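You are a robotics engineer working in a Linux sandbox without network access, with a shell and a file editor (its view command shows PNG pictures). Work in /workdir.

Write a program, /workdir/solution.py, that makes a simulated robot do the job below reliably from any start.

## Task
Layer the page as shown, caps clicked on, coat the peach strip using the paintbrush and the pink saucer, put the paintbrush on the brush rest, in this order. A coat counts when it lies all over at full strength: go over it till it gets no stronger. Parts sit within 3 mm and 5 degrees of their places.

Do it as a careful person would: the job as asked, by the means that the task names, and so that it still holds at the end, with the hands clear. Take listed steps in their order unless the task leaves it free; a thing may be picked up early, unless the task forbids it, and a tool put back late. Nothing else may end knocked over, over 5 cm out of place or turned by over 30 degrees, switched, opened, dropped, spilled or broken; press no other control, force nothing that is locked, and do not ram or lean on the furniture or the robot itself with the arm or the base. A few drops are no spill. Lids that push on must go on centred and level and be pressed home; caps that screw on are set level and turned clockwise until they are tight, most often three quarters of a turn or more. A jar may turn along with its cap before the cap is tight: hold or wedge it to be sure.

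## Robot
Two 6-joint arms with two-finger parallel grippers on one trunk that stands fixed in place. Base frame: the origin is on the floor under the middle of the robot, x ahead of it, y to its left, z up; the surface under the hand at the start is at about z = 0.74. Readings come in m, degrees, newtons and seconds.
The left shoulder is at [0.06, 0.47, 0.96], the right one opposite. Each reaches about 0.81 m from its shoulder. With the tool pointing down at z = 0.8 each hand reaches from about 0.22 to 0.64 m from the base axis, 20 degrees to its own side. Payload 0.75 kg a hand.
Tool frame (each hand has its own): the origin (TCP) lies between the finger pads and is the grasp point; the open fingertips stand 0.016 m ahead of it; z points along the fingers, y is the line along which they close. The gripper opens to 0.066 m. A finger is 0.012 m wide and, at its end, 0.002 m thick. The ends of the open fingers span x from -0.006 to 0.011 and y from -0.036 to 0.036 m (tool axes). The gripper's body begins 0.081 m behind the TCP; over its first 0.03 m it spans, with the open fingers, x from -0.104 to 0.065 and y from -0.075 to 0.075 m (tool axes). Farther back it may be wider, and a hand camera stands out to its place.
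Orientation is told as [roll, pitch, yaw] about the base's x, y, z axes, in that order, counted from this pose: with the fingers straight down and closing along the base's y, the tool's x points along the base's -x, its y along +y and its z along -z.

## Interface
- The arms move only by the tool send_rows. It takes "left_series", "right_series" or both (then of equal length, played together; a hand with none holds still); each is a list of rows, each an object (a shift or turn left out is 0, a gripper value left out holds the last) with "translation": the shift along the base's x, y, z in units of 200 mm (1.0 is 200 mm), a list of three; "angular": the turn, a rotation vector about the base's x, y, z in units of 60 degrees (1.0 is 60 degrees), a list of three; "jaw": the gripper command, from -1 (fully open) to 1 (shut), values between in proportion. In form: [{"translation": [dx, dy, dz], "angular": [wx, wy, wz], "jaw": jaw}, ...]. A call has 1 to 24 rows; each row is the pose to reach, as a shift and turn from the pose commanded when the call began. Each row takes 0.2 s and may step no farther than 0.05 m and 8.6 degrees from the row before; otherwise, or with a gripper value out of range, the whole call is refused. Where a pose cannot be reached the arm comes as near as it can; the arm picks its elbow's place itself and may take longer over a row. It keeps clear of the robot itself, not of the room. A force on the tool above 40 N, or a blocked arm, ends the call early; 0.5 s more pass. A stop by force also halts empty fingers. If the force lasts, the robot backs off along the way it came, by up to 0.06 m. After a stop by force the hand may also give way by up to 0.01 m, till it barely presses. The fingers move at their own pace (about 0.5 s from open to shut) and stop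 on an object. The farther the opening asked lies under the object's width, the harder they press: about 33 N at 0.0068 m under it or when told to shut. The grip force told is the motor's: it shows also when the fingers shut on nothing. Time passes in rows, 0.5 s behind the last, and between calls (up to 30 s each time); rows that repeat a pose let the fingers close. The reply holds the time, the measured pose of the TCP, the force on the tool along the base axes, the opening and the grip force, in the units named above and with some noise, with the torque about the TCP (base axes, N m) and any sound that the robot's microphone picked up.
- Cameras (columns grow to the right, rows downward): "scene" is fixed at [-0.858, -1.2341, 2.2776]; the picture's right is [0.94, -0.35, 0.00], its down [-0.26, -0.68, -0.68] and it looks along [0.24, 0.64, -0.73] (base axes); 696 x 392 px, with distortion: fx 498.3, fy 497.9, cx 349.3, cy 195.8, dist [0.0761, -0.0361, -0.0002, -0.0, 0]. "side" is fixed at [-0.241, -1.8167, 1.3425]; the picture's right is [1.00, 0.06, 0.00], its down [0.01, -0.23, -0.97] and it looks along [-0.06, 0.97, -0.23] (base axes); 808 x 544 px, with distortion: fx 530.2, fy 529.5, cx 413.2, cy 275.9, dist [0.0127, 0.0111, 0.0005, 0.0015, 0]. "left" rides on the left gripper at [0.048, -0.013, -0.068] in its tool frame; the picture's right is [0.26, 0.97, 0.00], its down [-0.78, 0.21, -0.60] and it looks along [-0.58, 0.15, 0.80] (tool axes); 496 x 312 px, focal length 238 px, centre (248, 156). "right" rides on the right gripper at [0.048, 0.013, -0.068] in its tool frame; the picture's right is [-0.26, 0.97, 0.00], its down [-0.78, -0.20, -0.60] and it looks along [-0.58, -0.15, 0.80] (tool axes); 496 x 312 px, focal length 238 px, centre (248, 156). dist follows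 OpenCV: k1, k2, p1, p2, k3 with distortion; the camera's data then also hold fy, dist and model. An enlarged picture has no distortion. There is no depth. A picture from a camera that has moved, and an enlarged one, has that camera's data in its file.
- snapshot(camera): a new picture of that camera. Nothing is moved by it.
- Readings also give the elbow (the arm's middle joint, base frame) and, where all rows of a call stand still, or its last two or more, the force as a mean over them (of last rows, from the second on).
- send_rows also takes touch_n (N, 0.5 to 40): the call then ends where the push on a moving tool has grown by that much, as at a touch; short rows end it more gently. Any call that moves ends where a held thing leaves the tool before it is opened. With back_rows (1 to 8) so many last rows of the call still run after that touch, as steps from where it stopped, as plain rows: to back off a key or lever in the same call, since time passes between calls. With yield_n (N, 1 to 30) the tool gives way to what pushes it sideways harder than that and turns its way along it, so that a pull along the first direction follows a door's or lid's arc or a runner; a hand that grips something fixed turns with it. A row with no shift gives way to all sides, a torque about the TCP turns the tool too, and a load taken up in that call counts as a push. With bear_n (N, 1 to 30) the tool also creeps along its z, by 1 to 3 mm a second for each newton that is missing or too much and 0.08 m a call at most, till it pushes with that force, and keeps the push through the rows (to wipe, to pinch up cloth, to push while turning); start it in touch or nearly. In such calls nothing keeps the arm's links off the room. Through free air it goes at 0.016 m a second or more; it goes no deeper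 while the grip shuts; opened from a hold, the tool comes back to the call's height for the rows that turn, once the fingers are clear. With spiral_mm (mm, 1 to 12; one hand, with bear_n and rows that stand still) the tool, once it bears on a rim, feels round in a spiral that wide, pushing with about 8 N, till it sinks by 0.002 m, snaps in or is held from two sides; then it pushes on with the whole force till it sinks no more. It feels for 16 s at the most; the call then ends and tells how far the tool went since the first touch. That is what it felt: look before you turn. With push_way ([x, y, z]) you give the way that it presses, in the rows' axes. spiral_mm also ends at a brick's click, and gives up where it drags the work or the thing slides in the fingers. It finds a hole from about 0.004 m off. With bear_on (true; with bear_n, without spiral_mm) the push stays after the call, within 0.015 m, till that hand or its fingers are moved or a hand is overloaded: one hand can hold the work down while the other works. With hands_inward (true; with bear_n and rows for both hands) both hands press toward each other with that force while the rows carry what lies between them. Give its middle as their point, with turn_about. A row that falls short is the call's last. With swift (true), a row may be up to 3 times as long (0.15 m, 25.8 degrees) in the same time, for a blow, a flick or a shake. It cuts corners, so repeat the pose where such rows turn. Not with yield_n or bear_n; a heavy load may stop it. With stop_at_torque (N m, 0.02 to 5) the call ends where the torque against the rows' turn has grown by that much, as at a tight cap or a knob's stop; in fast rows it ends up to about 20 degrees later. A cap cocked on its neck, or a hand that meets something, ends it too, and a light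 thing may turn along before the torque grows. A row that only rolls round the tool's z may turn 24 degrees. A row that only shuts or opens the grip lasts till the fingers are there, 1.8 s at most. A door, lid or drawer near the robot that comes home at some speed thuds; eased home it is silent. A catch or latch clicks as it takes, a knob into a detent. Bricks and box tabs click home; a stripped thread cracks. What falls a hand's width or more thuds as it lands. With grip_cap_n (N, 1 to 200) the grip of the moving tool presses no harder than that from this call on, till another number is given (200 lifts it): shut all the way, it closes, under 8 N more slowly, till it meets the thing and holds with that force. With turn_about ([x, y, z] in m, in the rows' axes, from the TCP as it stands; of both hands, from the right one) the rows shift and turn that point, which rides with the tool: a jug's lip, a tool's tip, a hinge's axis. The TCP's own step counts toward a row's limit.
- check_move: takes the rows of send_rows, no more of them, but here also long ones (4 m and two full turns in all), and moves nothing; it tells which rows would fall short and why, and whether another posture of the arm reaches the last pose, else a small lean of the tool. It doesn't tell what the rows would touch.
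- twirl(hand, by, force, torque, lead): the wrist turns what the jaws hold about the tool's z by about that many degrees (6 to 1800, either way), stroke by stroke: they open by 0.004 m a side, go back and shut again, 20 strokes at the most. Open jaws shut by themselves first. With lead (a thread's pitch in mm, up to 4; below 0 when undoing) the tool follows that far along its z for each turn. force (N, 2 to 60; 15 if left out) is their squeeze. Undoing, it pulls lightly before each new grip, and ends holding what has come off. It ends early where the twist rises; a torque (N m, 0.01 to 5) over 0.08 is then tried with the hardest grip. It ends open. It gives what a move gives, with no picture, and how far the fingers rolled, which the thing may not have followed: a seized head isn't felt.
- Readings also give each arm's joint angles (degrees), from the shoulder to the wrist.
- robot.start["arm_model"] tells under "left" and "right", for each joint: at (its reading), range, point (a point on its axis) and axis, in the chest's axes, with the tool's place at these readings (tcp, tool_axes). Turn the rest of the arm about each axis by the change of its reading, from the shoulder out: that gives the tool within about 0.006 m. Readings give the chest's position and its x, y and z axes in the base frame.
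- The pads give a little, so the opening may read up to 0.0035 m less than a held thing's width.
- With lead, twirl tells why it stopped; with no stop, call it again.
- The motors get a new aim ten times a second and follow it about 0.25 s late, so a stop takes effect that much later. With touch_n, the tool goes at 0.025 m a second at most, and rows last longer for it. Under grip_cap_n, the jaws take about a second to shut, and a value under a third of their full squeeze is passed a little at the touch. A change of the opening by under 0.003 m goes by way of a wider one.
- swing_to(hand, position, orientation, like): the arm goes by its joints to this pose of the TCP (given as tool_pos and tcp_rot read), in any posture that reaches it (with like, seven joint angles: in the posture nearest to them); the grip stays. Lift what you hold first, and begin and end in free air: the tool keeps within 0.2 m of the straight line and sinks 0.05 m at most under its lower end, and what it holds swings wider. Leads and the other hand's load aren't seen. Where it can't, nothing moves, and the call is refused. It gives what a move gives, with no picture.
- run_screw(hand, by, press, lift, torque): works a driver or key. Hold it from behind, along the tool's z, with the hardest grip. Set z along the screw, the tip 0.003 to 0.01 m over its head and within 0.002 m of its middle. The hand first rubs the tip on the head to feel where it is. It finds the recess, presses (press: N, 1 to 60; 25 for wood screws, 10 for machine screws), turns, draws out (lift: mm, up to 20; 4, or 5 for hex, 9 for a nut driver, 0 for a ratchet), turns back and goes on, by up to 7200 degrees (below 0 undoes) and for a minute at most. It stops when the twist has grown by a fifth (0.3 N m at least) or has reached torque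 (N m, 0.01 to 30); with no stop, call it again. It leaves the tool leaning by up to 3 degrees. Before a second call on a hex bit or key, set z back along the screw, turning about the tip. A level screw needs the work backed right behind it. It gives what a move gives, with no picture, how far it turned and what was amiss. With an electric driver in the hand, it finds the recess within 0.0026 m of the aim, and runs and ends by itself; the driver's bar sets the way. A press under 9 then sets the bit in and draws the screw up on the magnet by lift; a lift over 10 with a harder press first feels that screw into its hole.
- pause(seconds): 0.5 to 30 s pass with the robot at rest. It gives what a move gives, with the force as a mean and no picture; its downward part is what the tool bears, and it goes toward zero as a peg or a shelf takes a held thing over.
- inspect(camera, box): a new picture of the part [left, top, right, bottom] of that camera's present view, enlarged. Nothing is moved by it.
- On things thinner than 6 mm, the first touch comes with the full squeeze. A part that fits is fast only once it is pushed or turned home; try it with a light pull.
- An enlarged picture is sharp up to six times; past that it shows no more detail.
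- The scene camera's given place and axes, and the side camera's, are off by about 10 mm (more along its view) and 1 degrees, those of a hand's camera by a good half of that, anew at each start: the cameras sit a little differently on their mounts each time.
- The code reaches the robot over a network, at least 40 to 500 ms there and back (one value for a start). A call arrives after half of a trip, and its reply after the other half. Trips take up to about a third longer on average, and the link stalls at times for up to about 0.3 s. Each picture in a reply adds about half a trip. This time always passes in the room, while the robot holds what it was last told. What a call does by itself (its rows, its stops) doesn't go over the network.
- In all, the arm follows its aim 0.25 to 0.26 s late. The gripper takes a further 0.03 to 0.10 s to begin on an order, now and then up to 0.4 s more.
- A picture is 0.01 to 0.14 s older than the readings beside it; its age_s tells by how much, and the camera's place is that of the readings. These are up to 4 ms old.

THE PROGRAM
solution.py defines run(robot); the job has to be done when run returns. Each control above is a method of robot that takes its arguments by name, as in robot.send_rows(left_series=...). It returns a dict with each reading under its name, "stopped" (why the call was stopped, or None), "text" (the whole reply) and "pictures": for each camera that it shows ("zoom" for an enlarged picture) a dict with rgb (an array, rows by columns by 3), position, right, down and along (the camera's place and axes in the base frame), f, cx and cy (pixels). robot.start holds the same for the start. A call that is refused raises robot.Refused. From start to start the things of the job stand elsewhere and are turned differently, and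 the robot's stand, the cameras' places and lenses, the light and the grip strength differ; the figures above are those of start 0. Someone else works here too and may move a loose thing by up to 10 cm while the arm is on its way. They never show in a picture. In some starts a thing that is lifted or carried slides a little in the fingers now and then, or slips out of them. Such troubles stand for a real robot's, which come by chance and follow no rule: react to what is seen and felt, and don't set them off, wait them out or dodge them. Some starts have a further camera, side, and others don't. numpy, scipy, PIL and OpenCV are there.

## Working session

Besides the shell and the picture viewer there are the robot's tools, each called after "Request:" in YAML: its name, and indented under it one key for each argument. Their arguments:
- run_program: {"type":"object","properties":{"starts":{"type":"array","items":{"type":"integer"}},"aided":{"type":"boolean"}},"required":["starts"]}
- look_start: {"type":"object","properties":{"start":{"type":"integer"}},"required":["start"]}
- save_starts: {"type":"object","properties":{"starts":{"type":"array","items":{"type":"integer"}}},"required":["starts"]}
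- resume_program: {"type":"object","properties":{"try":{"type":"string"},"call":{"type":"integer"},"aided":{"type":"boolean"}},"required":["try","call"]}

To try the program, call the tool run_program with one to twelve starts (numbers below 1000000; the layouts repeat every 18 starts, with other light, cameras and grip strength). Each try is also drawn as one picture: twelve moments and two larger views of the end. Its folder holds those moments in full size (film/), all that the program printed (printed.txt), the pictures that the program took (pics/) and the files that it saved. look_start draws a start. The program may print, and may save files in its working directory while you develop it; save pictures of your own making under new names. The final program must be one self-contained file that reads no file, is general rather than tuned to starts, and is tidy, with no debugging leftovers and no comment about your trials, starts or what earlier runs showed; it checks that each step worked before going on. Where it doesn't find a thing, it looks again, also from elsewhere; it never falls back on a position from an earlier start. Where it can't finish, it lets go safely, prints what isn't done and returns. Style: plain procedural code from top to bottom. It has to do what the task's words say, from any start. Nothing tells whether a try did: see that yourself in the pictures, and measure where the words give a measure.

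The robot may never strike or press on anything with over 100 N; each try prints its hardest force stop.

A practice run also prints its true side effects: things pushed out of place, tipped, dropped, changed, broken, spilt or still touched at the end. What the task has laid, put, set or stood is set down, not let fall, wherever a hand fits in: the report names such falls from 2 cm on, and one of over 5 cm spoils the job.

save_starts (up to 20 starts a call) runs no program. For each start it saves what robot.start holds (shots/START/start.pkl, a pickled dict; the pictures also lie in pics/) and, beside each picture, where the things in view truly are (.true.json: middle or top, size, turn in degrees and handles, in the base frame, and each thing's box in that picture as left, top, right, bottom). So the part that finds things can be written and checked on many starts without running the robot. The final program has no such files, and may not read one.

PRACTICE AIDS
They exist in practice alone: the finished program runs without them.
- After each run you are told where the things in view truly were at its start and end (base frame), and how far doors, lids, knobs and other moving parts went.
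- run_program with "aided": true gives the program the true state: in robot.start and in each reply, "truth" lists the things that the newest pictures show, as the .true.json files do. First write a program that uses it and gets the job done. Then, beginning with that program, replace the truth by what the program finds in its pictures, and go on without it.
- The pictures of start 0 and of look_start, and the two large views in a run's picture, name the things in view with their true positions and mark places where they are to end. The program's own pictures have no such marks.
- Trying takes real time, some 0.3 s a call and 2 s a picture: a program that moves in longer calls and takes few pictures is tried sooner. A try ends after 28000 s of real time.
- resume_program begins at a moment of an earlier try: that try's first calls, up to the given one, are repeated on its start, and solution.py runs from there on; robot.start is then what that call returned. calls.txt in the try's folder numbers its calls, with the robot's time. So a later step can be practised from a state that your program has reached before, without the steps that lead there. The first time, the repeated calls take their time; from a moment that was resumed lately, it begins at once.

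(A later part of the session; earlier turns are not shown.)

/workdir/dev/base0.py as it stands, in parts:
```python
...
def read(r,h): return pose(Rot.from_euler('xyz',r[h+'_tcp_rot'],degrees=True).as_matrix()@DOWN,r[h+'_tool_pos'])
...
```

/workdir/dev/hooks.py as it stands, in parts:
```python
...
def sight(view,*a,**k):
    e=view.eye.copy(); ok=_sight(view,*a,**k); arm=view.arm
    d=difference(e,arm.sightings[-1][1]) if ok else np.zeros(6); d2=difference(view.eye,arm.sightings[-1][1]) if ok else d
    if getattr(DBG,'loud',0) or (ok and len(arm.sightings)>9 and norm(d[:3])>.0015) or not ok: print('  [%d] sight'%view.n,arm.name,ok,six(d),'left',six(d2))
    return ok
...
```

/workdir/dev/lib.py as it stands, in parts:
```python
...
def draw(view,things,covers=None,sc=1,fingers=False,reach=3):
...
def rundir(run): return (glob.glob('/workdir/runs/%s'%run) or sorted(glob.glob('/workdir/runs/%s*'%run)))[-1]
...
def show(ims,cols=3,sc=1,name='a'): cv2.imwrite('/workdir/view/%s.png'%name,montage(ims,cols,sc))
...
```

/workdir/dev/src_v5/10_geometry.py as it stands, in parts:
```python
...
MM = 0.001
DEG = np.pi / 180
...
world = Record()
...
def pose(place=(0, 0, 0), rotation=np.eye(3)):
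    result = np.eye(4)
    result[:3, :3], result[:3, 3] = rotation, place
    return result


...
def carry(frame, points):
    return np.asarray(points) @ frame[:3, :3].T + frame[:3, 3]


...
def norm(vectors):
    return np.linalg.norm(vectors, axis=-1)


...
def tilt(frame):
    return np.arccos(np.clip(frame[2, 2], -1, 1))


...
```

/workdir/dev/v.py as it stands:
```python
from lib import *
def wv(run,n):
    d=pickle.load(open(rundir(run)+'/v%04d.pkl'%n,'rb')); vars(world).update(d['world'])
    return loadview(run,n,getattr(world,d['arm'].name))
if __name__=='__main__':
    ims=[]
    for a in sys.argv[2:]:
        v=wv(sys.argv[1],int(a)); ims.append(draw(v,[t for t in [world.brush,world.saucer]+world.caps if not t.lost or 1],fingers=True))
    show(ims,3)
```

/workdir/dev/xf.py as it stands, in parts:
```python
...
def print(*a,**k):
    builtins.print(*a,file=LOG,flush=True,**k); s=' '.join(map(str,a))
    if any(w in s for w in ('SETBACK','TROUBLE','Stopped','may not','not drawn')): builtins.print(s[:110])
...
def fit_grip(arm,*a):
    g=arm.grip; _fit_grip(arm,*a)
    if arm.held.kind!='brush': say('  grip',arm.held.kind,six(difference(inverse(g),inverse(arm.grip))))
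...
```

Request:
run_program:
  starts: [1,2,3,4,5,8,10,13,14]
  aided: true

```text
start 1: the program ran to its end; ended at 1085 s after 669 calls; force stops 0; side effects: none; picture: runs/059_start1/film.png
truly, at the start (base frame, m): blue strip middle [0.49, 0.225, 0.763], turned -90.0 degrees; blue strip middle [0.49, -0.15, 0.763], turned -90.0 degrees; black strip middle [0.49, 0.305, 0.763], turned -90.0 degrees; black strip middle [0.49, 0.375, 0.763], turned -90.0 degrees; peach strip middle [0.49, 0.138, 0.763], turned -90.0 degrees; post cap middle [0.586, -0.211, 0.755], turned -135.0 degrees; post cap middle [0.389, -0.484, 0.746], turned 69.0 degrees; post cap middle [0.322, -0.239, 0.746], turned -135.0 degrees; post cap middle [0.589, -0.256, 0.755], turned -31.0 degrees; post cap middle [0.333, -0.177, 0.747], turned -97.0 degrees; paintbrush middle [0.467, -0.235, 0.77], turned 0.0 degrees; pink saucer middle [0.575, -0.388, 0.755], turned -132.0 degrees; brush rest top [0.465, -0.235, 0.765], turned 90.0 degrees; journal with brass posts middle [0.49, 0.0, 0.765], turned -90.0 degrees; brown work board middle [0.49, 0.0, 0.755], turned -90.0 degrees; paintbrush bristles middle [0.572, -0.235, 0.771], turned to 0.1 degrees (shut -45.0, open 45.0)
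truly, at the end (base frame, m): blue strip middle [0.488, 0.039, 0.763], turned -90.0 degrees; blue strip middle [0.489, -0.041, 0.763], turned -90.0 degrees; black strip middle [0.488, 0.039, 0.767], turned -90.0 degrees; black strip middle [0.488, -0.041, 0.767], turned -90.0 degrees; peach strip middle [0.488, -0.002, 0.771], turned -90.0 degrees; post cap middle [0.403, -0.041, 0.776], turned -140.0 degrees; post cap middle [0.575, -0.041, 0.776], turned -174.0 degrees; post cap middle [0.575, 0.039, 0.776], turned 132.0 degrees; post cap middle [0.575, -0.001, 0.78], turned -89.0 degrees; post cap middle [0.403, 0.039, 0.776], turned 109.0 degrees; post cap middle [0.403, -0.001, 0.78], turned -163.0 degrees; paintbrush middle [0.443, -0.232, 0.771], turned 0.0 degrees; pink saucer middle [0.575, -0.388, 0.755], turned -132.0 degrees; brush rest top [0.465, -0.235, 0.765], turned 90.0 degrees; paintbrush bristles middle [0.548, -0.232, 0.77], turned to 0.1 degrees (shut -45.0, open 45.0)
truly, parts that move: paintbrush bristles turns from -45 (shut) to 45 (open) degrees: 0.1 at the start, -38.5 to 0.1 on the way, 0.1 at the end
[497] SETBACK the arm falls short
The coat may not be at full strength everywhere.

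start 2: the program ran to its end; ended at 436 s after 232 calls; force stops 0; side effects: none; picture: runs/059_start2/film.png
truly, at the start (base frame, m): blue strip middle [0.49, 0.225, 0.763], turned -90.0 degrees; blue strip middle [0.49, -0.15, 0.763], turned -90.0 degrees; black strip middle [0.49, 0.305, 0.763], turned -90.0 degrees; black strip middle [0.49, 0.375, 0.763], turned -90.0 degrees; peach strip middle [0.49, 0.138, 0.763], turned -90.0 degrees; post cap middle [0.347, 0.003, 0.755], turned 123.0 degrees; post cap middle [0.363, -0.404, 0.755], turned -13.0 degrees; post cap middle [0.506, -0.407, 0.755], turned -1.0 degrees; post cap middle [0.639, -0.155, 0.755], turned -166.0 degrees; post cap middle [0.322, -0.111, 0.746], turned 43.0 degrees; post cap middle [0.442, -0.213, 0.755], turned -42.0 degrees; paintbrush middle [0.401, -0.204, 0.764], turned -145.0 degrees; pink saucer middle [0.616, -0.378, 0.755], turned 93.0 degrees; brush rest top [0.465, -0.235, 0.765], turned 90.0 degrees; paintbrush bristles middle [0.316, -0.264, 0.749], turned to 0.1 degrees (shut -45.0, open 45.0); journal with brass posts middle [0.49, 0.0, 0.765], turned -90.0 degrees
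truly, at the end (base frame, m): blue strip middle [0.49, 0.04, 0.763], turned -90.0 degrees; blue strip middle [0.49, -0.04, 0.763], turned -90.0 degrees; black strip middle [0.49, -0.04, 0.771], turned -90.0 degrees; black strip middle [0.49, -0.039, 0.767], turned -90.0 degrees; peach strip middle [0.49, 0.138, 0.763], turned -90.0 degrees; post cap middle [0.363, -0.404, 0.755], turned -13.0 degrees; post cap middle [0.506, -0.407, 0.755], turned -1.0 degrees; paintbrush middle [0.511, -0.314, 0.756], turned 45.0 degrees; pink saucer middle [0.616, -0.378, 0.755], turned 93.0 degrees; brush rest top [0.465, -0.235, 0.765], turned 90.0 degrees; paintbrush bristles middle [0.585, -0.24, 0.755], turned to 0.1 degrees (shut -45.0, open 45.0)
truly, parts that move: paintbrush bristles turns from -45 (shut) to 45 (open) degrees: 0.1 at the start, 0.1 to 0.1 on the way, 0.1 at the end
[163] SETBACK the black strip doesn't lie in its place
[202] SETBACK the black strip doesn't lie in its place
[231] TROUBLE no arm can bring the black strip to its place
Stopped: no arm can bring the black strip to its place. Not done: laying the black layer; laying the peach lay

start 3: the program ran to its end; ended at 1435 s after 841 calls; force stops 0; side effects: none; picture: runs/059_start3/film.png
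truly, at the start (base frame, m): blue strip middle [0.54, 0.275, 0.763], turned -90.0 degrees; blue strip middle [0.54, -0.1, 0.763], turned -90.0 degrees; black strip middle [0.54, 0.355, 0.763], turned -90.0 degrees; black strip middle [0.54, 0.425, 0.763], turned -90.0 degrees; peach strip middle [0.54, 0.188, 0.763], turned -90.0 degrees; post cap middle [0.416, -0.14, 0.755], turned 175.0 degrees; paintbrush middle [0.517, -0.187, 0.756], turned -36.0 degrees; pink saucer middle [0.665, -0.299, 0.755], turned 25.0 degrees; brush rest top [0.515, -0.185, 0.765], turned 90.0 degrees; journal with brass posts middle [0.54, 0.05, 0.765], turned -90.0 degrees; brown work board middle [0.54, 0.05, 0.755], turned -90.0 degrees
truly, at the end (base frame, m): blue strip middle [0.539, 0.091, 0.763], turned -90.0 degrees; blue strip middle [0.539, 0.011, 0.763], turned -90.0 degrees; black strip middle [0.538, 0.092, 0.767], turned -90.0 degrees; black strip middle [0.539, 0.011, 0.767], turned -90.0 degrees; peach strip middle [0.538, 0.052, 0.771], turned -90.0 degrees; post cap middle [0.453, 0.051, 0.78], turned 155.0 degrees; post cap middle [0.625, 0.051, 0.78], turned -30.0 degrees; post cap middle [0.625, 0.011, 0.776], turned -123.0 degrees; post cap middle [0.453, 0.091, 0.776], turned 76.0 degrees; post cap middle [0.625, 0.091, 0.776], turned -166.0 degrees; post cap middle [0.453, 0.011, 0.776], turned -90.0 degrees; paintbrush middle [0.601, -0.435, 0.747], turned -15.0 degrees; pink saucer middle [0.665, -0.298, 0.755], turned 25.0 degrees; brush rest top [0.515, -0.184, 0.765], turned 90.0 degrees
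truly, parts that move: paintbrush bristles turns from -45 (shut) to 45 (open) degrees: 0.1 at the start, -22.3 to 0.1 on the way, 0.1 at the end
[285] SETBACK a cap doesn't click on its post
[396] SETBACK a cap doesn't click on its post
[438] SETBACK a cap doesn't click on its post
[458] SETBACK the cap has moved
[543] SETBACK a cap doesn't click on its post
[835] TROUBLE the saucer is out of the brush's reach
Stopped: the saucer is out of the brush's reach. Not done: coating the peach strip; laying the paintbrush on i

start 4: the program ran to its end; ended at 317 s after 184 calls; force stops 0; side effects: none; picture: runs/059_start4/film.png
truly, at the start (base frame, m): blue strip middle [0.54, 0.175, 0.763], turned -90.0 degrees; blue strip middle [0.54, -0.2, 0.763], turned -90.0 degrees; black strip middle [0.54, 0.255, 0.763], turned -90.0 degrees; black strip middle [0.54, 0.325, 0.763], turned -90.0 degrees; peach strip middle [0.54, 0.088, 0.763], turned -90.0 degrees; post cap middle [0.402, -0.341, 0.755], turned 114.0 degrees; post cap middle [0.608, -0.264, 0.755], turned -167.0 degrees; post cap middle [0.354, -0.07, 0.746], turned -26.0 degrees; post cap middle [0.571, -0.253, 0.755], turned 94.0 degrees; post cap middle [0.443, -0.146, 0.755], turned -25.0 degrees; post cap middle [0.407, -0.379, 0.755], turned -78.0 degrees; paintbrush middle [0.517, -0.285, 0.77], turned 0.0 degrees; pink saucer middle [0.682, -0.378, 0.755], turned -63.0 degrees; brush rest top [0.515, -0.285, 0.765], turned 90.0 degrees; journal with brass posts middle [0.54, -0.05, 0.765], turned -90.0 degrees; brown work board middle [0.54, -0.05, 0.755], turned -90.0 degrees
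truly, at the end (base frame, m): blue strip middle [0.54, -0.011, 0.763], turned -90.0 degrees; blue strip middle [0.54, -0.091, 0.763], turned -90.0 degrees; black strip middle [0.539, -0.051, 0.767], turned -90.0 degrees; black strip middle [0.54, -0.011, 0.767], turned -90.0 degrees; peach strip middle [0.54, 0.088, 0.763], turned -90.0 degrees; post cap middle [0.354, -0.07, 0.746], turned -26.0 degrees; post cap middle [0.407, -0.379, 0.755], turned -78.0 degrees; paintbrush middle [0.517, -0.285, 0.77], turned 0.0 degrees; pink saucer middle [0.682, -0.378, 0.755], turned -63.0 degrees; brush rest top [0.515, -0.285, 0.765], turned 90.0 degrees; paintbrush bristles middle [0.622, -0.285, 0.772], turned to 0.1 degrees (shut -45.0, open 45.0)
truly, parts that move: paintbrush bristles turns from -45 (shut) to 45 (open) degrees: 0.1 at the start, 0.1 to 0.1 on the way, 0.1 at the end
[114] SETBACK something has slipped from the fingers
[146] SETBACK the black strip has moved
[183] TROUBLE the black strip isn't to be found
Stopped: the black strip isn't to be found. Not done: laying the black layer; laying the peach layer; capping

start 5: the program ran to its end; ended at 507 s after 265 calls; force stops 0; side effects: none; picture: runs/059_start5/film.png
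truly, at the start (base frame, m): blue strip middle [0.49, 0.325, 0.763], turned -90.0 degrees; blue strip middle [0.49, -0.05, 0.763], turned -90.0 degrees; black strip middle [0.49, 0.405, 0.763], turned -90.0 degrees; black strip middle [0.49, 0.475, 0.763], turned -90.0 degrees; peach strip middle [0.49, 0.238, 0.763], turned -90.0 degrees; post cap middle [0.35, -0.151, 0.755], turned -38.0 degrees; post cap middle [0.459, -0.158, 0.755], turned 164.0 degrees; post cap middle [0.345, -0.277, 0.755], turned -168.0 degrees; post cap middle [0.635, -0.116, 0.755], turned 89.0 degrees; post cap middle [0.476, 0.0, 0.755], turned -128.0 degrees; paintbrush middle [0.573, -0.145, 0.756], turned -141.0 degrees; pink saucer middle [0.522, -0.335, 0.752], turned 40.0 degrees; brush rest top [0.465, -0.135, 0.765], turned 90.0 degrees; journal with brass posts middle [0.49, 0.1, 0.765], turned -90.0 degrees; brown work board middle [0.49, 0.1, 0.755], turned -90.0 degrees; paintbrush bristles middle [0.491, -0.211, 0.754], turned to 0.1 degrees (shut -45.0, open 45.0)
truly, at the end (base frame, m): blue strip middle [0.491, 0.139, 0.763], turned -90.0 degrees; blue strip middle [0.49, 0.06, 0.763], turned -90.0 degrees; black strip middle [0.49, 0.14, 0.767], turned -90.0 degrees; black strip middle [0.49, 0.14, 0.771], turned -90.0 degrees; peach strip middle [0.49, 0.238, 0.763], turned -90.0 degrees; post cap middle [0.459, -0.158, 0.755], turned 164.0 degrees; post cap middle [0.345, -0.277, 0.755], turned -168.0 degrees; post cap middle [0.482, -0.416, 0.746], turned -142.0 degrees; post cap middle [0.635, -0.116, 0.755], turned 89.0 degrees; post cap middle [0.476, 0.0, 0.755], turned -128.0 degrees; paintbrush middle [0.473, -0.226, 0.756], turned -15.0 degrees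; pink saucer middle [0.522, -0.335, 0.752], turned 40.0 degrees; brush rest top [0.465, -0.135, 0.765], turned 90.0 degrees
truly, parts that move: paintbrush bristles turns from -45 (shut) to 45 (open) degrees: 0.1 at the start, 0.1 to 0.1 on the way, 0.1 at the end
[132] SETBACK the black strip doesn't go over its posts
[156] SETBACK the black strip doesn't lie in its place
[199] SETBACK the black strip doesn't go over its posts
[224] SETBACK the black strip doesn't lie in its place
[264] TROUBLE the black strip isn't to be found
Stopped: the black strip isn't to be found. Not done: laying the black layer; laying the peach layer; capping

start 8: the program ran to its end; ended at 561 s after 246 calls; force stops 0; side effects: none; picture: runs/059_start8/film.png
truly, at the start (base frame, m): blue strip middle [0.44, 0.275, 0.763], turned -90.0 degrees; blue strip middle [0.44, -0.1, 0.763], turned -90.0 degrees; black strip middle [0.44, 0.355, 0.763], turned -90.0 degrees; black strip middle [0.44, 0.425, 0.763], turned -90.0 degrees; peach strip middle [0.44, 0.188, 0.763], turned -90.0 degrees; post cap middle [0.342, -0.16, 0.755], turned -129.0 degrees; post cap middle [0.609, -0.109, 0.746], turned -122.0 degrees; post cap middle [0.45, -0.047, 0.755], turned -80.0 degrees; post cap middle [0.611, -0.286, 0.746], turned -39.0 degrees; post cap middle [0.5, -0.435, 0.746], turned -55.0 degrees; post cap middle [0.442, -0.427, 0.746], turned 128.0 degrees; paintbrush middle [0.509, -0.177, 0.764], turned 2.0 degrees; pink saucer middle [0.523, -0.314, 0.755], turned 86.0 degrees; brush rest top [0.415, -0.185, 0.765], turned 90.0 degrees; journal with brass posts middle [0.44, 0.05, 0.765], turned -90.0 degrees; brown work board middle [0.44, 0.05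, 0.755], turned -90.0 degrees
truly, at the end (base frame, m): blue strip middle [0.44, 0.09, 0.763], turned -90.0 degrees; blue strip middle [0.44, 0.01, 0.763], turned -90.0 degrees; black strip middle [0.439, 0.01, 0.771], turned -90.0 degrees; black strip middle [0.44, 0.01, 0.767], turned -90.0 degrees; peach strip middle [0.44, 0.188, 0.763], turned -90.0 degrees; post cap middle [0.609, -0.109, 0.746], turned -122.0 degrees; post cap middle [0.45, -0.047, 0.755], turned -80.0 degrees; post cap middle [0.611, -0.286, 0.746], turned -39.0 degrees; post cap middle [0.5, -0.435, 0.746], turned -55.0 degrees; post cap middle [0.442, -0.427, 0.746], turned 128.0 degrees; paintbrush middle [0.44, -0.267, 0.756], turned 30.0 degrees; pink saucer middle [0.523, -0.314, 0.755], turned 87.0 degrees; brush rest top [0.415, -0.185, 0.765], turned 90.0 degrees
truly, parts that move: paintbrush bristles turns from -45 (shut) to 45 (open) degrees: 0.1 at the start, 0.1 to 0.1 on the way, 0.1 at the end
[119] SETBACK the black strip doesn't lie in its place
[150] SETBACK the black strip doesn't lie in its place
[204] SETBACK the black strip doesn't lie in its place
[245] TROUBLE no arm can bring the black strip to its place
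Stopped: no arm can bring the black strip to its place. Not done: laying the black layer; laying the peach lay

start 10: the program ran to its end; ended at 1621 s after 773 calls; force stops 0; side effects: none; picture: runs/059_start10/film.png
truly, at the start (base frame, m): blue strip middle [0.49, 0.325, 0.763], turned -90.0 degrees; blue strip middle [0.49, -0.05, 0.763], turned -90.0 degrees; black strip middle [0.49, 0.405, 0.763], turned -90.0 degrees; black strip middle [0.49, 0.475, 0.763], turned -90.0 degrees; peach strip middle [0.49, 0.238, 0.763], turned -90.0 degrees; post cap middle [0.605, -0.196, 0.755], turned 157.0 degrees; post cap middle [0.307, -0.286, 0.746], turned 145.0 degrees; post cap middle [0.426, -0.168, 0.755], turned 41.0 degrees; post cap middle [0.363, 0.017, 0.755], turned -173.0 degrees; post cap middle [0.557, 0.001, 0.755], turned -44.0 degrees; post cap middle [0.322, -0.182, 0.746], turned -65.0 degrees; paintbrush middle [0.467, -0.135, 0.77], turned 0.0 degrees; pink saucer middle [0.441, -0.41, 0.746], turned -107.0 degrees; brush rest top [0.465, -0.135, 0.765], turned 90.0 degrees; journal with brass posts middle [0.49, 0.1, 0.765], turned -90.0 degrees; brown work board middle [0.49, 0.1, 0.755], turned -90.0 degrees
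truly, at the end (base frame, m): blue strip middle [0.49, 0.14, 0.763], turned -90.0 degrees; blue strip middle [0.489, 0.06, 0.763], turned -90.0 degrees; black strip middle [0.489, 0.14, 0.767], turned -90.0 degrees; black strip middle [0.489, 0.06, 0.767], turned -90.0 degrees; peach strip middle [0.489, 0.1, 0.771], turned -90.0 degrees; post cap middle [0.403, 0.06, 0.776], turned -173.0 degrees; post cap middle [0.575, 0.1, 0.78], turned -171.0 degrees; post cap middle [0.403, 0.14, 0.776], turned -5.0 degrees; post cap middle [0.575, 0.14, 0.776], turned 105.0 degrees; post cap middle [0.575, 0.06, 0.776], turned -43.0 degrees; post cap middle [0.403, 0.1, 0.78], turned -59.0 degrees; paintbrush middle [0.465, -0.134, 0.77], turned -1.0 degrees; pink saucer middle [0.441, -0.41, 0.746], turned -107.0 degrees; brush rest top [0.465, -0.135, 0.765], turned 90.0 degrees
truly, parts that move: paintbrush bristles turns from -45 (shut) to 45 (open) degrees: 0.1 at the start, -31.9 to 0.1 on the way, 0.1 at the end
[144] SETBACK the peach strip doesn't lie in its place
[447] SETBACK the paintbrush has shifted in the fingers
[502] SETBACK the paintbrush has shifted in the fingers
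[555] SETBACK the paintbrush has shifted in the fingers
[609] SETBACK the paintbrush has shifted in the fingers
[665] SETBACK the paintbrush has shifted in the fingers
[720] SETBACK the paintbrush has shifted in the fingers

start 13: the program ran to its end; ended at 1864 s after 930 calls; force stops 0; side effects: page brush is still touched; picture: runs/059_start13/film.png
truly, at the start (base frame, m): blue strip middle [0.54, 0.375, 0.763], turned -90.0 degrees; blue strip middle [0.54, 0.0, 0.763], turned -90.0 degrees; black strip middle [0.54, 0.455, 0.763], turned -90.0 degrees; black strip middle [0.54, 0.525, 0.763], turned -90.0 degrees; peach strip middle [0.54, 0.288, 0.763], turned -90.0 degrees; post cap middle [0.364, 0.009, 0.746], turned 94.0 degrees; post cap middle [0.425, -0.262, 0.755], turned 142.0 degrees; post cap middle [0.362, 0.115, 0.746], turned -33.0 degrees; post cap middle [0.431, -0.106, 0.755], turned 98.0 degrees; post cap middle [0.561, -0.125, 0.755], turned -168.0 degrees; paintbrush middle [0.482, -0.06, 0.768], turned -38.0 degrees; pink saucer middle [0.573, -0.202, 0.755], turned -112.0 degrees; brush rest top [0.515, -0.085, 0.765], turned 90.0 degrees; paintbrush bristles middle [0.564, -0.125, 0.764], turned to -0.3 degrees (shut -45.0, open 45.0); journal with brass posts middle [0.54, 0.15, 0.765], turned -90.0 degrees
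truly, at the end (base frame, m): blue strip middle [0.537, 0.191, 0.763], turned -90.0 degrees; blue strip middle [0.537, 0.11, 0.763], turned -90.0 degrees; black strip middle [0.537, 0.19, 0.767], turned -90.0 degrees; black strip middle [0.537, 0.11, 0.767], turned -90.0 degrees; peach strip middle [0.537, 0.15, 0.771], turned -90.0 degrees; post cap middle [0.623, 0.15, 0.78], turned 73.0 degrees; post cap middle [0.623, 0.19, 0.776], turned 98.0 degrees; post cap middle [0.451, 0.19, 0.776], turned 168.0 degrees; post cap middle [0.451, 0.11, 0.776], turned 6.0 degrees; post cap middle [0.451, 0.15, 0.78], turned 142.0 degrees; post cap middle [0.623, 0.11, 0.776], turned -162.0 degrees; paintbrush middle [0.466, 0.005, 0.853], turned 20.0 degrees; pink saucer middle [0.571, -0.202, 0.755], turned -112.0 degrees; brush rest top [0.513, -0.085, 0.765], turned 90.0 degrees; paintbrush bristles middle [0.557, 0.037, 0.812], turned to 0.1 degrees (shut -45.0, open 45.0); journal with brass posts middle [0.537, 0.15, 0.765], turned -90.0 degrees
truly, parts that move: paintbrush bristles turns from -45 (shut) to 45 (open) degrees: -0.3 at the start, -31.7 to 0.1 on the way, 0.1 at the end
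[136] SETBACK something has slipped from the fingers
[254] SETBACK a cap doesn't click on its post
[288] SETBACK the cap sits badly in the fingers
[387] SETBACK a cap doesn't click on its post
[472] SETBACK a cap doesn't click on its post
[691] SETBACK the paintbrush has shifted in the fingers
[725] SETBACK the paintbrush has shifted in the fingers
[760] SETBACK the paintbrush has shifted in the fingers
[794] SETBACK the paintbrush has shifted in the fingers
[827] SETBACK the paintbrush has shifted in the fingers
[861] SETBACK the paintbrush has shifted in the fingers
[895] SETBACK the paintbrush has shifted in the fingers
[930] SETBACK the paintbrush has shifted in the fingers

start 14: the program ran to its end; ended at 457 s after 253 calls; force stops 0; side effects: none; picture: runs/059_start14/film.png
truly, at the start (base frame, m): blue strip middle [0.44, 0.375, 0.763], turned -90.0 degrees; blue strip middle [0.44, 0.0, 0.763], turned -90.0 degrees; black strip middle [0.44, 0.455, 0.763], turned -90.0 degrees; black strip middle [0.44, 0.525, 0.763], turned -90.0 degrees; peach strip middle [0.44, 0.288, 0.763], turned -90.0 degrees; post cap middle [0.256, -0.195, 0.746], turned -147.0 degrees; post cap middle [0.39, -0.261, 0.755], turned -16.0 degrees; post cap middle [0.309, -0.262, 0.755], turned -159.0 degrees; post cap middle [0.314, -0.056, 0.755], turned 66.0 degrees; post cap middle [0.299, -0.203, 0.755], turned -5.0 degrees; post cap middle [0.584, 0.015, 0.755], turned 67.0 degrees; paintbrush middle [0.417, -0.085, 0.77], turned 0.0 degrees; pink saucer middle [0.508, -0.239, 0.755], turned -80.0 degrees; brush rest top [0.415, -0.085, 0.765], turned 90.0 degrees; journal with brass posts middle [0.44, 0.15, 0.765], turned -90.0 degrees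; brown work board middle [0.44, 0.15, 0.755], turned -90.0 degrees
truly, at the end (base frame, m): blue strip middle [0.441, 0.189, 0.763], turned -90.0 degrees; blue strip middle [0.441, 0.11, 0.763], turned -90.0 degrees; black strip middle [0.446, 0.196, 0.776], turned -90.0 degrees; black strip middle [0.44, 0.525, 0.763], turned -90.0 degrees; peach strip middle [0.44, 0.288, 0.763], turned -90.0 degrees; post cap middle [0.256, -0.195, 0.746], turned -147.0 degrees; post cap middle [0.39, -0.261, 0.755], turned -16.0 degrees; post cap middle [0.309, -0.262, 0.755], turned -159.0 degrees; post cap middle [0.314, -0.056, 0.755], turned 66.0 degrees; post cap middle [0.299, -0.203, 0.755], turned -5.0 degrees; post cap middle [0.584, 0.015, 0.755], turned 67.0 degrees; paintbrush middle [0.417, -0.085, 0.77], turned 0.0 degrees; pink saucer middle [0.508, -0.239, 0.755], turned -80.0 degrees; brush rest top [0.415, -0.085, 0.765], turned 90.0 degrees; journal with brass posts middle [0.441, 0.149, 0.765], turned -90.0 degrees; brown work board middle [0.44, 0.15, 0.755], turned -90.0 degrees
truly, parts that move: paintbrush bristles turns from -45 (shut) to 45 (open) degrees: 0.1 at the start, 0.1 to 0.1 on the way, 0.1 at the end
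[57] SETBACK something has slipped from the fingers
[134] SETBACK the black strip doesn't go over its posts
[183] SETBACK the black strip doesn't go over its posts
[214] SETBACK the black strip doesn't lie in its place
[252] TROUBLE the black strip isn't to be found
Stopped: the black strip isn't to be found. Not done: laying the black layer; laying the peach layer; capping
```

```bash
cd /workdir; for s in 2 8; do echo == $s; sed -n '/STEP lay_layer \[1\]/,$p' runs/059_start$s/log.txt | cut -c1-150 | head -34; done
```

```text
== 2
[103] STEP lay_layer [1] t=192
[103] TAKE left black [  0 305  21] tilt 0 yaw 0 pitch 10 w 0.049999999999999996 score 6.25
[105]   loc see_before_g black [ 1.6  0.2 -0.4 -0.2 -0.  -0.1] 113 0.88 True
[106]   settle 0.8 mm 0
[110]   settle 1.8 mm 3
[111]   held 0.0354 [-2.8  0.3 -0.2  0.2 -0.   0. ]
  [113] sight left True [ 1.6 -0.3 -0.6 -0.1 -0.2 -0.3] left [ 1.2 -0.3 -0.5 -0.1 -0.2 -0.3]
[113]   grip black [ 2.2  0.3  0.8 -0.5  0.6  0.3]
[116]   settle 0.5 mm 3
  [120] sight left True [ 1.4 -0.5 -0.5 -0.1 -0.2 -0.2] left [ 1.2 -0.4 -0.5 -0.1 -0.1 -0.2]
[120]   grip black [-0.2 -0.1 -1.5 -0.2  1.   0. ]
[125]   settle 0.4 mm 5
  [129] sight left True [ 1.2 -1.2 -1.2 -0.2 -0.1 -0.3] left [ 1.1 -1.1 -1.  -0.2 -0.1 -0.2]
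[129]   grip black [ 1.1  0.3 -0.9  0.2  1.4 -0.2]
[134]   settle 0.4 mm 5
[138]   grip black [-2.  -0.2 -1.7  0.3  0.2  0.1]
[140]   settle 0.3 mm 2
  [141] let go [-61.4  40.4  46.1] F [0.7, -0.7, 0.2] None w 0.0354 8.9
  [144] sight left True [ 1.7  0.8 -0.1  0.1 -0.3 -0.3] left [ 1.6  0.6 -0.   0.1 -0.2 -0.2]
[144]   loc move_strip black [ 1.3  0.1 -0.9 -0.1 -0.2  0. ] 112 0.92 True
[144] TAKE left black [  0 375  21] tilt 0 yaw 0 pitch 39 w 0.049999999999999996 score 4.30
[146]   loc see_before_g black [ 1.1  0.2  0.1 -0.4 -0.2 -0.2] 79 0.87 True
[148]   settle 1.2 mm 1
[150]   settle 0.8 mm 1
[151]   held 0.0354 [-2.   0.5  0.8  0.5 -0.2 -0.1]
  [153] sight left True [-0.3  1.8  1.7  0.4 -0.   0.1] left [-0.2  1.4  1.5  0.3 -0.   0.1]
[153]   grip black [-3.4  0.3  0.3  0.2  1.3  0. ]
[159]   settle 1.7 mm 6
  [160] let go [-66.6 -39.8  44.4] F [-2.1, 5.4, 0.9] None w 0.0354 8.5
  [163] sight left True [-0.4  1.5  0.6  0.3  0.1  0. ] left [-0.3  1.4  0.6  0.3  0.1  0. ]
[163]   loc move_strip black [ 5.1 -0.   0.9 -1.1 -1.6 -0.1] 76 0.88 True
[163] SETBACK the black strip doesn't lie in its place
  [168] sight right True [ 1.1  1.4 -0.5 -0.  -0.2 -0. ] left [ 0.6  1.4 -0.5  0.1 -0.1 -0. ]
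  [170] sight right True [ 0.6  1.7 -0.5  0.1 -0.2 -0.1] left [ 0.5  1.6 -0.5  0.1 -0.1 -0. ]
== 8
[92] STEP lay_layer [1] t=189
[92] TAKE left black [  0 305  21] tilt 0 yaw 0 pitch 10 w 0.049999999999999996 score 6.13
[94]   loc see_before_g black [ 1.8  0.4 -0.8 -0.2 -0.1 -0. ] 107 0.84 True
[95]   settle 0.3 mm 0
[96]   settle 0.5 mm 0
[97]   held 0.0355 [-1.4  0.5  1.9  0.2 -0.1 -0. ]
[99]   grip black [-1.4 -0.5  1.  -0.3 -0.5 -0.6]
[102]   settle 0.6 mm 3
  [103] let go [-61.1  39.6  42.5] F [-1.8, 1.9, 0.3] None w 0.0355 7.5
  [106] sight left True [ 2.2 -0.2 -0.9  0.  -0.4 -0.3] left [ 2.1 -0.5 -0.8 -0.  -0.3 -0.3]
[106]   loc move_strip black [ 1.5  0.  -1.1 -0.2 -0.3  0.1] 119 0.92 True
[106] TAKE left black [  0 375  21] tilt 0 yaw 0 pitch 10 w 0.049999999999999996 score 5.89
[108]   loc see_before_g black [ 1.9  0.5 -0.9 -0.2 -0.  -0.1] 107 0.84 True
[109]   settle 0.5 mm 0
[110]   settle 1.0 mm 0
[111]   held 0.0354 [-0.8  0.6  1.5  0.2 -0.   0. ]
  [113] sight left True [ 1.2  2.  -1.1  0.5 -0.3 -0.4] left [ 1.3  1.9 -0.8  0.5 -0.4 -0.4]
[113]   grip black [-1.6 -0.1  0.7 -0.2 -0.4 -0.4]
[115]   settle 0.5 mm 2
  [116] let go [-61.4 -41.1  43.7] F [-0.5, -0.2, 0.4] None w 0.0354 7.9
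  [119] sight left True [ 1.5  1.8 -0.8  0.3 -0.3 -0.4] left [ 1.3  1.7 -0.8  0.3 -0.3 -0.4]
[119]   loc move_strip black [ 2.6 -1.  -1.5 -0.2 -0.2 -0.1] 114 0.89 True
[119] SETBACK the black strip doesn't lie in its place
  [121] sight left True [-0.4 -2.1 -0.4 -0.3  0.   0.1] left [-0.5 -1.8 -0.2 -0.3  0.1  0.1]
  [124] sight left True [-2.4  0.3 -0.7  0.1  0.4 -0. ] left [-2.2  0.3 -0.5  0.   0.4 -0. ]
  [127] sight left True [-0.6 -2.3 -0.6 -0.4  0.  -0. ] left [-0.4 -2.2 -0.5 -0.4  0.  -0. ]
[127] FIND black True [-44  47  17] 5 7
[127] TAKE left black [ 0 40 25] tilt 0 yaw 0 pitch 10 w 0.049999999999999996 score 4.43
  [130] sight left True [ 1.7 -0.2 -0.5  0.  -0.3 -0.2] left [ 1.4 -0.3 -0.4  0.  -0.2 -0.2]
[130]   loc see_before_g black [ 1.7  0.2 -1.1 -0.2 -0.2  0.1] 115 0.90 True
[131]   settle 0.8 mm 0
[132]   settle 0.9 mm 0
[133]   held 0.0355 [-2.4  0.2  0.6  0.2 -0.2 -0.1]
[135]   grip black [-1.3  0.4  0.3 -1.3  0.  -0. ]
```

```bash
cd /workdir/dev; cat > v2.py <<'EOF'
from v import *
ims=[]
for a in sys.argv[1:]:
    r,n=a.split(':'); v=wv(r,int(n)); im=draw(v,[t for t in [world.board,world.page]+world.strips],sc=1); ims.append(im)
show(ims,3)
EOF
python3 v2.py 059_start8:94 059_start8:119 059_start8:127 059_start2:129 059_start2:163 059_start5:156; sed -n '/STEP lay_layer \[0\]/,/STEP lay_layer \[1\]/p' ../runs/059_start8/log.txt | cut -c1-150
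```

```text
[63] STEP lay_layer [0] t=133
[63] TAKE right blue [   0 -150   21] tilt 0 yaw 0 pitch 10 w 0.066 score 6.39
[65]   loc see_before_g blue [ 0.1  0.2  0.2 -0.4 -0.1  0.1] 124 0.95 True
[66]   settle 1.4 mm 0
[67]   settle 0.2 mm 0
[68]   held 0.0554 [-0.3  0.2 -0.3  0.3 -0.1 -0.1]
[70]   grip blue [ 0.1 -0.5 -0.1 -0.9 -0.2  0.5]
[74]   settle 0.3 mm 4
  [75] let go [-62.7 -39.1  40.8] F [-0.7, -0.1, 0.2] None w 0.0554 9.2
[78]   loc move_strip blue [ 0.7 -0.4 -0.5 -0.1 -0.3 -0.1] 123 0.95 True
[78] TAKE left blue [  0 225  21] tilt 0 yaw 0 pitch 10 w 0.066 score 6.33
[81]   loc see_before_g blue [-0.2 -0.2  0.   0.  -0.3 -0. ] 131 0.96 True
[82]   settle 1.4 mm 0
[83]   settle 0.9 mm 0
[84]   held 0.0554 [ 0.5 -0.2  1.4 -0.  -0.3  0. ]
[86]   grip blue [-0.4  1.5 -0.3  0.3 -0.1  0.8]
[88]   settle 0.3 mm 2
  [89] let go [-61.   38.8  40.8] F [-0.4, 0.1, 0.9] None w 0.0553 8.9
  [92] sight left True [ 1.  -1.4 -1.3 -0.2 -0.2 -0.1] left [ 0.9 -1.4 -1.3 -0.2 -0.1 -0. ]
[92]   loc move_strip blue [ 0.9 -0.9 -0.9 -1.  -0.4 -0.1] 129 0.97 True
CKPT  92
[92] STEP lay_layer [1] t=189
```

View /workdir/view/a.png

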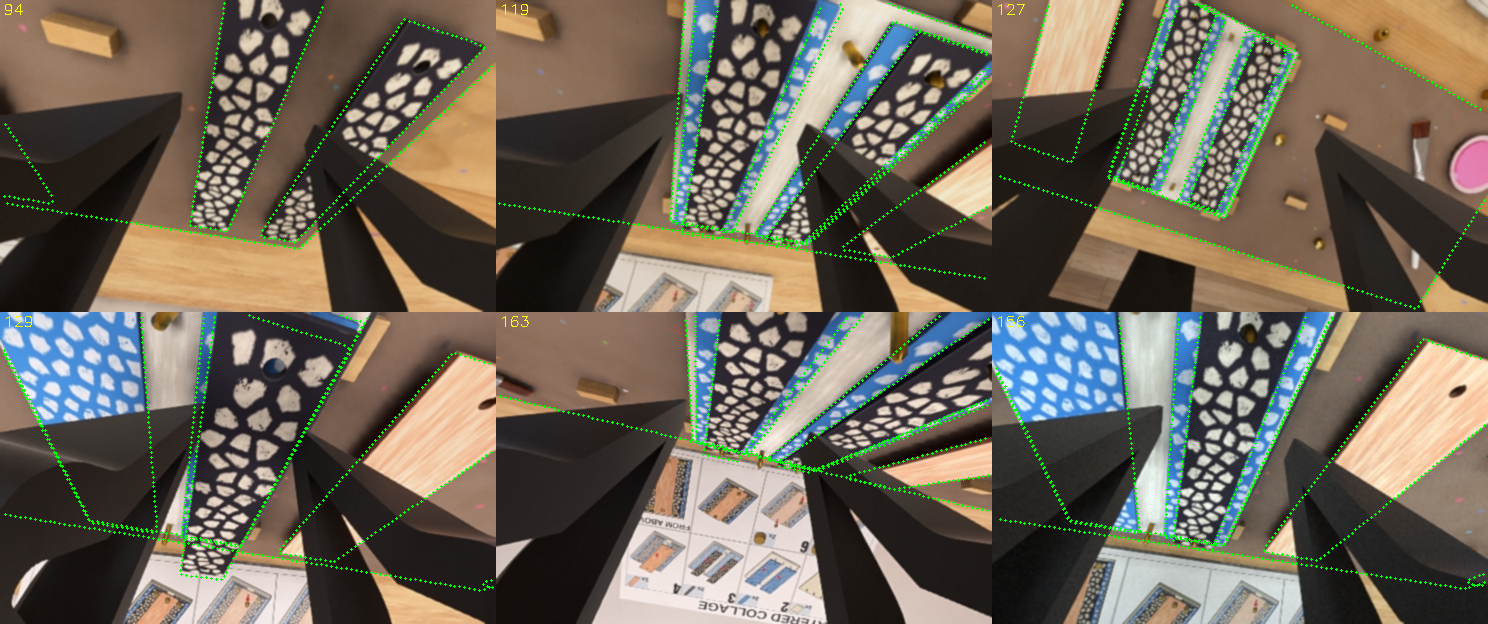

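```bash
cd /workdir/dev; cat > t34.py <<'EOF'
from v import *
import re
def truth_of(v,name,J):
    return [(np.array(t['centre'])-J,t) for t in v.truth or [] if t['name']==name]
def cases(runs):
    for r in runs:
        J=None
        L=open(rundir(r)+'/log.txt').read().split('\n')
        for l in L:
            m=re.match(r'\[(\d+)\]\s+(loc see_before_g|grip|loc move_strip) (black|blue|peach)',l)
            if not m: continue
            v=wv(r,int(m[1])); j=[t for t in v.truth if 'journal' in t['name']]
            if j: J=np.array([*j[0]['centre'][:2],.74])
            if J is None: J=pickle.load(open('truth18.pkl','rb'))[int(r.split('start')[1])%18][1]
            yield r,int(m[1]),m[2][-6:],m[3],v,J
RUNS=['059_start%d'%k for k in (1,2,3,4,5,8,10,13,14)]
if __name__=='__main__':
  for r,n,what,kind,v,J in cases(RUNS):
    if what!='grip': continue
    arm=v.arm; s=arm.held; c,t=min(truth_of(v,kind+' strip',J),key=lambda p:norm(p[0]-s.pose[:3,3]))
    e=lambda:((carry(s.pose,[0,0,.002])-c)*1e3).round(1)
    e0=e(); sight(v); e1=e(); lib_where=v.tool; import lib; lib.where=lambda a:v.tool
    fit_grip(arm,v,[arm.grip],pose(),np.array([3*MM,.6*MM,3*MM,DEG,4*DEG,DEG]))
    print(r[9:],n,arm.name[0],kind,'prior',e1,'fit',e(),'tilt %.1f/%s'%(tilt(s.pose)/DEG,t['tilt']))
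EOF
python3 t34.py
```

```text
1 57 r blue prior [-0.6 -0.5 -0.1] fit [-0.1 -0.2 -0.7] tilt 0.2/1
1 73 l blue prior [-2.2  0.  -0.8] fit [-1.  -0.6 -0.1] tilt 0.2/0
1 83 l blue prior [-0.1 -0.3  0. ] fit [-0.  -0.2  0. ] tilt 0.6/1
1 91 l blue prior [ 0.7 -1.1 -1.5] fit [ 1.2 -1.4 -0.8] tilt 0.6/0Traceback (most recent call last):
  File "/workdir/dev/t34.py", line 23, in <module>
    fit_grip(arm,v,[arm.grip],pose(),np.array([3*MM,.6*MM,3*MM,DEG,4*DEG,DEG]))
    ~~~~~~~~^^^^^^^^^^^^^^^^^^^^^^^^^^^^^^^^^^^^^^^^^^^^^^^^^^^^^^^^^^^^^^^^^^^
  File "<string>", line 1119, in fit_grip
lib.Setback: the black strip sits badly in the fingers
```

```bash
cd /workdir/dev; python3 - <<'EOF'
s=open('t34.py').read()
s=s.replace("    fit_grip(arm,v,[arm.grip],pose(),np.array([3*MM,.6*MM,3*MM,DEG,4*DEG,DEG]))\n","    try: fit_grip(arm,v,[arm.grip],pose(),np.array([3*MM,.6*MM,3*MM,DEG,4*DEG,DEG]))\n    except Setback: print('FAIL',end=' ')\n")
open('t34.py','w').write(s)
EOF
python3 t34.py
```

```text
1 57 r blue prior [-0.6 -0.5 -0.1] fit [-0.1 -0.2 -0.7] tilt 0.2/1
1 73 l blue prior [-2.2  0.  -0.8] fit [-1.  -0.6 -0.1] tilt 0.2/0
1 83 l blue prior [-0.1 -0.3  0. ] fit [-0.  -0.2  0. ] tilt 0.6/1
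1 91 l blue prior [ 0.7 -1.1 -1.5] fit [ 1.2 -1.4 -0.8] tilt 0.6/0
FAIL 1 103 l black prior [ 1.4 -0.  -1.1] fit [ 1.4 -0.  -1.1] tilt 0.2/1
1 120 l black prior [ 1.7 -0.2 -1. ] fit [ 2.  -0.4 -1. ] tilt 0.2/0
1 140 l peach prior [-0.5  0.1 -0.1] fit [0.5 0.3 0.1] tilt 0.3/0
2 69 r blue prior [ 0.2 -0.1 -0.7] fit [ 0.2  0.1 -0.9] tilt 0.5/1
2 89 l blue prior [-1.2 -1.5 -0.2] fit [-0.3 -0.7 -0.4] tilt 0.1/0
FAIL 2 94 l blue prior [ 1.7 -0.7 -1.4] fit [ 1.7 -0.7 -1.4] tilt 0.2/1
2 113 l black prior [ 2.2 -0.9 -1. ] fit [ 2.5 -0.4 -0.3] tilt 0.5/0
2 120 l black prior [ 4.1 -1.4  0.8] fit [ 4.4 -1.1 -0.9] tilt 0.9/0
2 129 l black prior [ 4.  -1.1  0.8] fit [ 4.  -0.8 -0.1] tilt 1.2/0
2 138 l black prior [ 5.1 -0.8  1.1] fit [ 3.4 -0.9 -0.7] tilt 0.2/1
2 153 l black prior [ 2.1 -0.5  0.4] fit [-0.2 -0.   0.8] tilt 1.6/1
2 182 l black prior [ 0.6 -0.2 -0.1] fit [ 1.1  0.  -0.3] tilt 0.5/0
2 192 l black prior [ 0.4 -0.5  0.5] fit [ 0.1 -0.2  0.2] tilt 0.3/0
FAIL 3 70 l blue prior [ 0.1 -0.2  0.2] fit [ 0.1 -0.2  0.2] tilt 0.2/0
3 86 r blue prior [-0.3 -0.  -0.2] fit [-0.1 -0.6 -0.5] tilt 0.1/0
3 102 l black prior [ 0.   1.1 -0.3] fit [ 0.8  0.2 -0.2] tilt 0.4/0
3 109 l black prior [-0.8 -0.3 -0.1] fit [-0.2 -0.5 -0.2] tilt 0.5/0
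3 116 l black prior [-1.2 -0.3  0.1] fit [-0.3 -0.2 -0. ] tilt 0.4/0
3 133 l black prior [ 1.3 -0.3 -0.1] fit [ 0.8 -0.6 -0.1] tilt 0.4/0
3 151 l peach prior [-0.5  0.5 -0. ] fit [-0.8  0.4 -0.1] tilt 0.3/1
4 56 r blue prior [-1.4 -0.3 -0.5] fit [-0.7 -0.4 -0.7] tilt 0.3/1
4 74 l blue prior [ 0.2  0.3 -0.2] fit [ 0.4  0.1 -0.3] tilt 0.5/1
4 92 l black prior [-0.6 -0.1 -1.1] fit [-0.3 -0.1 -0.6] tilt 0.4/0
4 132 l black prior [-0.2 -1.2 -0. ] fit [-1.  -1.8  1.3] tilt 1.9/0
5 70 l blue prior [-0.8 -0.2 -0.2] fit [-0.4 -0.6 -0.4] tilt 1.0/1
5 92 l blue prior [-0.9 -1.6  0.9] fit [-0.5 -0.8  1.2] tilt 1.3/1
5 104 l black prior [ 1.2 -0.1 -0.6] fit [ 2.  -0.2  0.5] tilt 0.8/0
5 109 l black prior [-1.4  0.1 -1.5] fit [ 2.  -0.2 -0.5] tilt 0.9/1
5 119 l black prior [ 6.2  0.8 -1.7] fit [ 5.7  0.4 -1. ] tilt 0.5/1
5 125 l black prior [ 5.6  0.4 -4. ] fit [ 5.5 -0.1 -1.4] tilt 0.7/3
5 150 l black prior [ 2.7 -0.2 -1.6] fit [ 3.5 -0.6 -1.8] tilt 0.6/3
5 171 l black prior [ 2.   0.  -0.2] fit [ 3.6 -0.3  0.3] tilt 0.5/0
5 181 l black prior [3.  0.9 0. ] fit [3.9 0.6 0.8] tilt 0.5/1
5 189 l black prior [ 4.8  0.5 -1.1] fit [ 5.   0.4 -0.5] tilt 0.4/0
5 195 l black prior [ 7.   0.1 -0.9] fit [ 6.1 -0.2 -1.1] tilt 0.7/1
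5 217 l black prior [ 2.  -0.3  3.3] fit [3.  0.4 3.8] tilt 0.7/1
8 70 r blue prior [ 0.4  0.1 -0.3] fit [ 0.5  0.4 -0.7] tilt 0.2/0
8 86 l blue prior [-0.1 -0.9  0.1] fit [-0.7  0.2 -0.2] tilt 0.5/0
8 99 l black prior [ 1.2  0.3 -1.5] fit [-2.3 -0.2 -1.2] tilt 0.1/0
8 113 l black prior [ 2.   0.6 -1.6] fit [ 2.8  0.2 -1.2] tilt 0.3/0
8 135 l black prior [ 2.   0.3 -0.3] fit [ 2.9  0.4 -0.3] tilt 0.1/0
8 145 l black prior [ 0.  -0.5 -0.6] fit [ 3.6 -0.1 -0. ] tilt 1.2/3
8 198 l black prior [-5.5  0.2  0.4] fit [-4.8  0.2 -0.8] tilt 1.1/1
10 55 l blue prior [-0.5  0.5  0.2] fit [-0.1 -0.  -0. ] tilt 0.3/0
10 65 l blue prior [ 0.4 -0.5 -2.5] fit [-0.5  0.2  0.1] tilt 0.7/1
10 83 l blue prior [ 0.2 -0.5  0.5] fit [ 0.2 -0.6 -0.1] tilt 1.1/1
10 100 l black prior [ 0.1 -0.6 -0.5] fit [ 0.7 -0.5 -0. ] tilt 0.2/0
10 113 l black prior [0.1 0.8 0.4] fit [ 0.5  0.5 -0.1] tilt 0.4/0
10 134 l peach prior [-0.4 -0.6 -0.6] fit [ 1.  -0.3 -0.7] tilt 0.3/0
10 164 l peach prior [ 0.4  0.3 -1.2] fit [ 0.2  0.1 -0. ] tilt 0.9/1
10 173 l peach prior [ 1.4  0.1 -1.7] fit [ 1.1  0.2 -0.3] tilt 1.2/2
13 74 l blue prior [ 0.4 -0.2 -0.2] fit [ 0.3 -0.6 -0. ] tilt 0.4/0
13 92 l blue prior [ 0.1  0.8 -0.7] fit [ 0.4  0.2 -0.9] tilt 0.6/1
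13 108 l black prior [-0.5  1.2 -0.6] fit [0.5 0.6 0.6] tilt 0.2/0
13 122 l black prior [ 1.2 -0.3 -0.4] fit [ 1.4  0.  -0.3] tilt 0.2/1
13 152 l peach prior [ 0.4 -0.6  0.6] fit [ 1.  -0.2  0.2] tilt 0.3/1
13 162 l peach prior [-0.1  0.8  3.4] fit [0.2 0.4 0.2] tilt 2.4/3
14 72 l blue prior [ 0.4 -1.2 -0.1] fit [ 0.2 -0.5 -0.2] tilt 0.5/1
FAIL 14 85 l blue prior [-0.3 -1.1 -0.5] fit [-0.3 -1.1 -0.5] tilt 0.1/0
FAIL 14 102 l black prior [-0.2  0.  -0.4] fit [-0.2  0.  -0.4] tilt 0.3/1
FAIL 14 112 l black prior [-7.2 -0.1 -2.2] fit [-7.2 -0.1 -2.2] tilt 0.2/1
FAIL 14 121 l black prior [-7.7  0.4 -3.1] fit [-7.7  0.4 -3.1] tilt 0.2/3
FAIL 14 130 l black prior [-7.6  0.2 -2.3] fit [-7.6  0.2 -2.3] tilt 0.1/4
14 153 l black prior [-0.4 -0.6 -0.5] fit [-0.4 -0.2 -0.3] tilt 0.9/1
14 160 l black prior [-8.5 -0.4 -0.6] fit [-4.1 -0.6 -0.5] tilt 1.0/0
14 169 l black prior [-7.7 -0.3 -3.6] fit [-9.7 -1.  -1.2] tilt 0.2/1
FAIL 14 177 l black prior [-7.4 -0.7 -5.2] fit [-7.4 -0.7 -5.2] tilt 0.2/9
14 201 l black prior [ 0.4 -0.2 -0.5] fit [ 0.8 -0.7 -0.4] tilt 0.1/1
14 208 l black prior [-4.5 -0.6 -2.5] fit [-8.2 -0.5 -1.5] tilt 0.4/2
```

```bash
cd /workdir/dev; python3 v2.py 059_start14:85 059_start14:102 059_start14:112 059_start5:119 059_start3:70 059_start10:134 059_start2:153 059_start4:132 059_start13:162; sed -n '/STEP lay_layer \[1\]/,$p' ../runs/059_start14/log.txt | grep -v sight| cut -c1-150 | head -16
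```

```text
[95] STEP lay_layer [1] t=169
[95] TAKE left black [  0 305  21] tilt 0 yaw 0 pitch 0 w 0.049999999999999996 score 6.00
[97]   loc see_before_g black [-0.1  0.8 -0.9 -0.5 -0.2 -0.1] 142 0.89 True
[98]   settle 1.1 mm 0
[99]   settle 0.7 mm 0
[100]   held 0.0354 [ 0.5  1.   2.1  0.5 -0.2  0.1]
[102]   grip black [-7.5 -0.3 -0.3  0.1  0.1 -0.5]
[108]   settle 0.6 mm 6
[112]   grip black [-0.3  0.2  0.6  0.   0.6  0.2]
[117]   settle 0.5 mm 5
[121]   grip black [-0.4  0.1  1.6 -0.   0.3  0.1]
[126]   settle 0.5 mm 5
[130]   grip black [-0.3  0.4  0.8  0.2  0.6  0. ]
[132]   settle 0.6 mm 2
[134] SETBACK the black strip doesn't go over its posts
[137]   settle 1.7 mm 2
```

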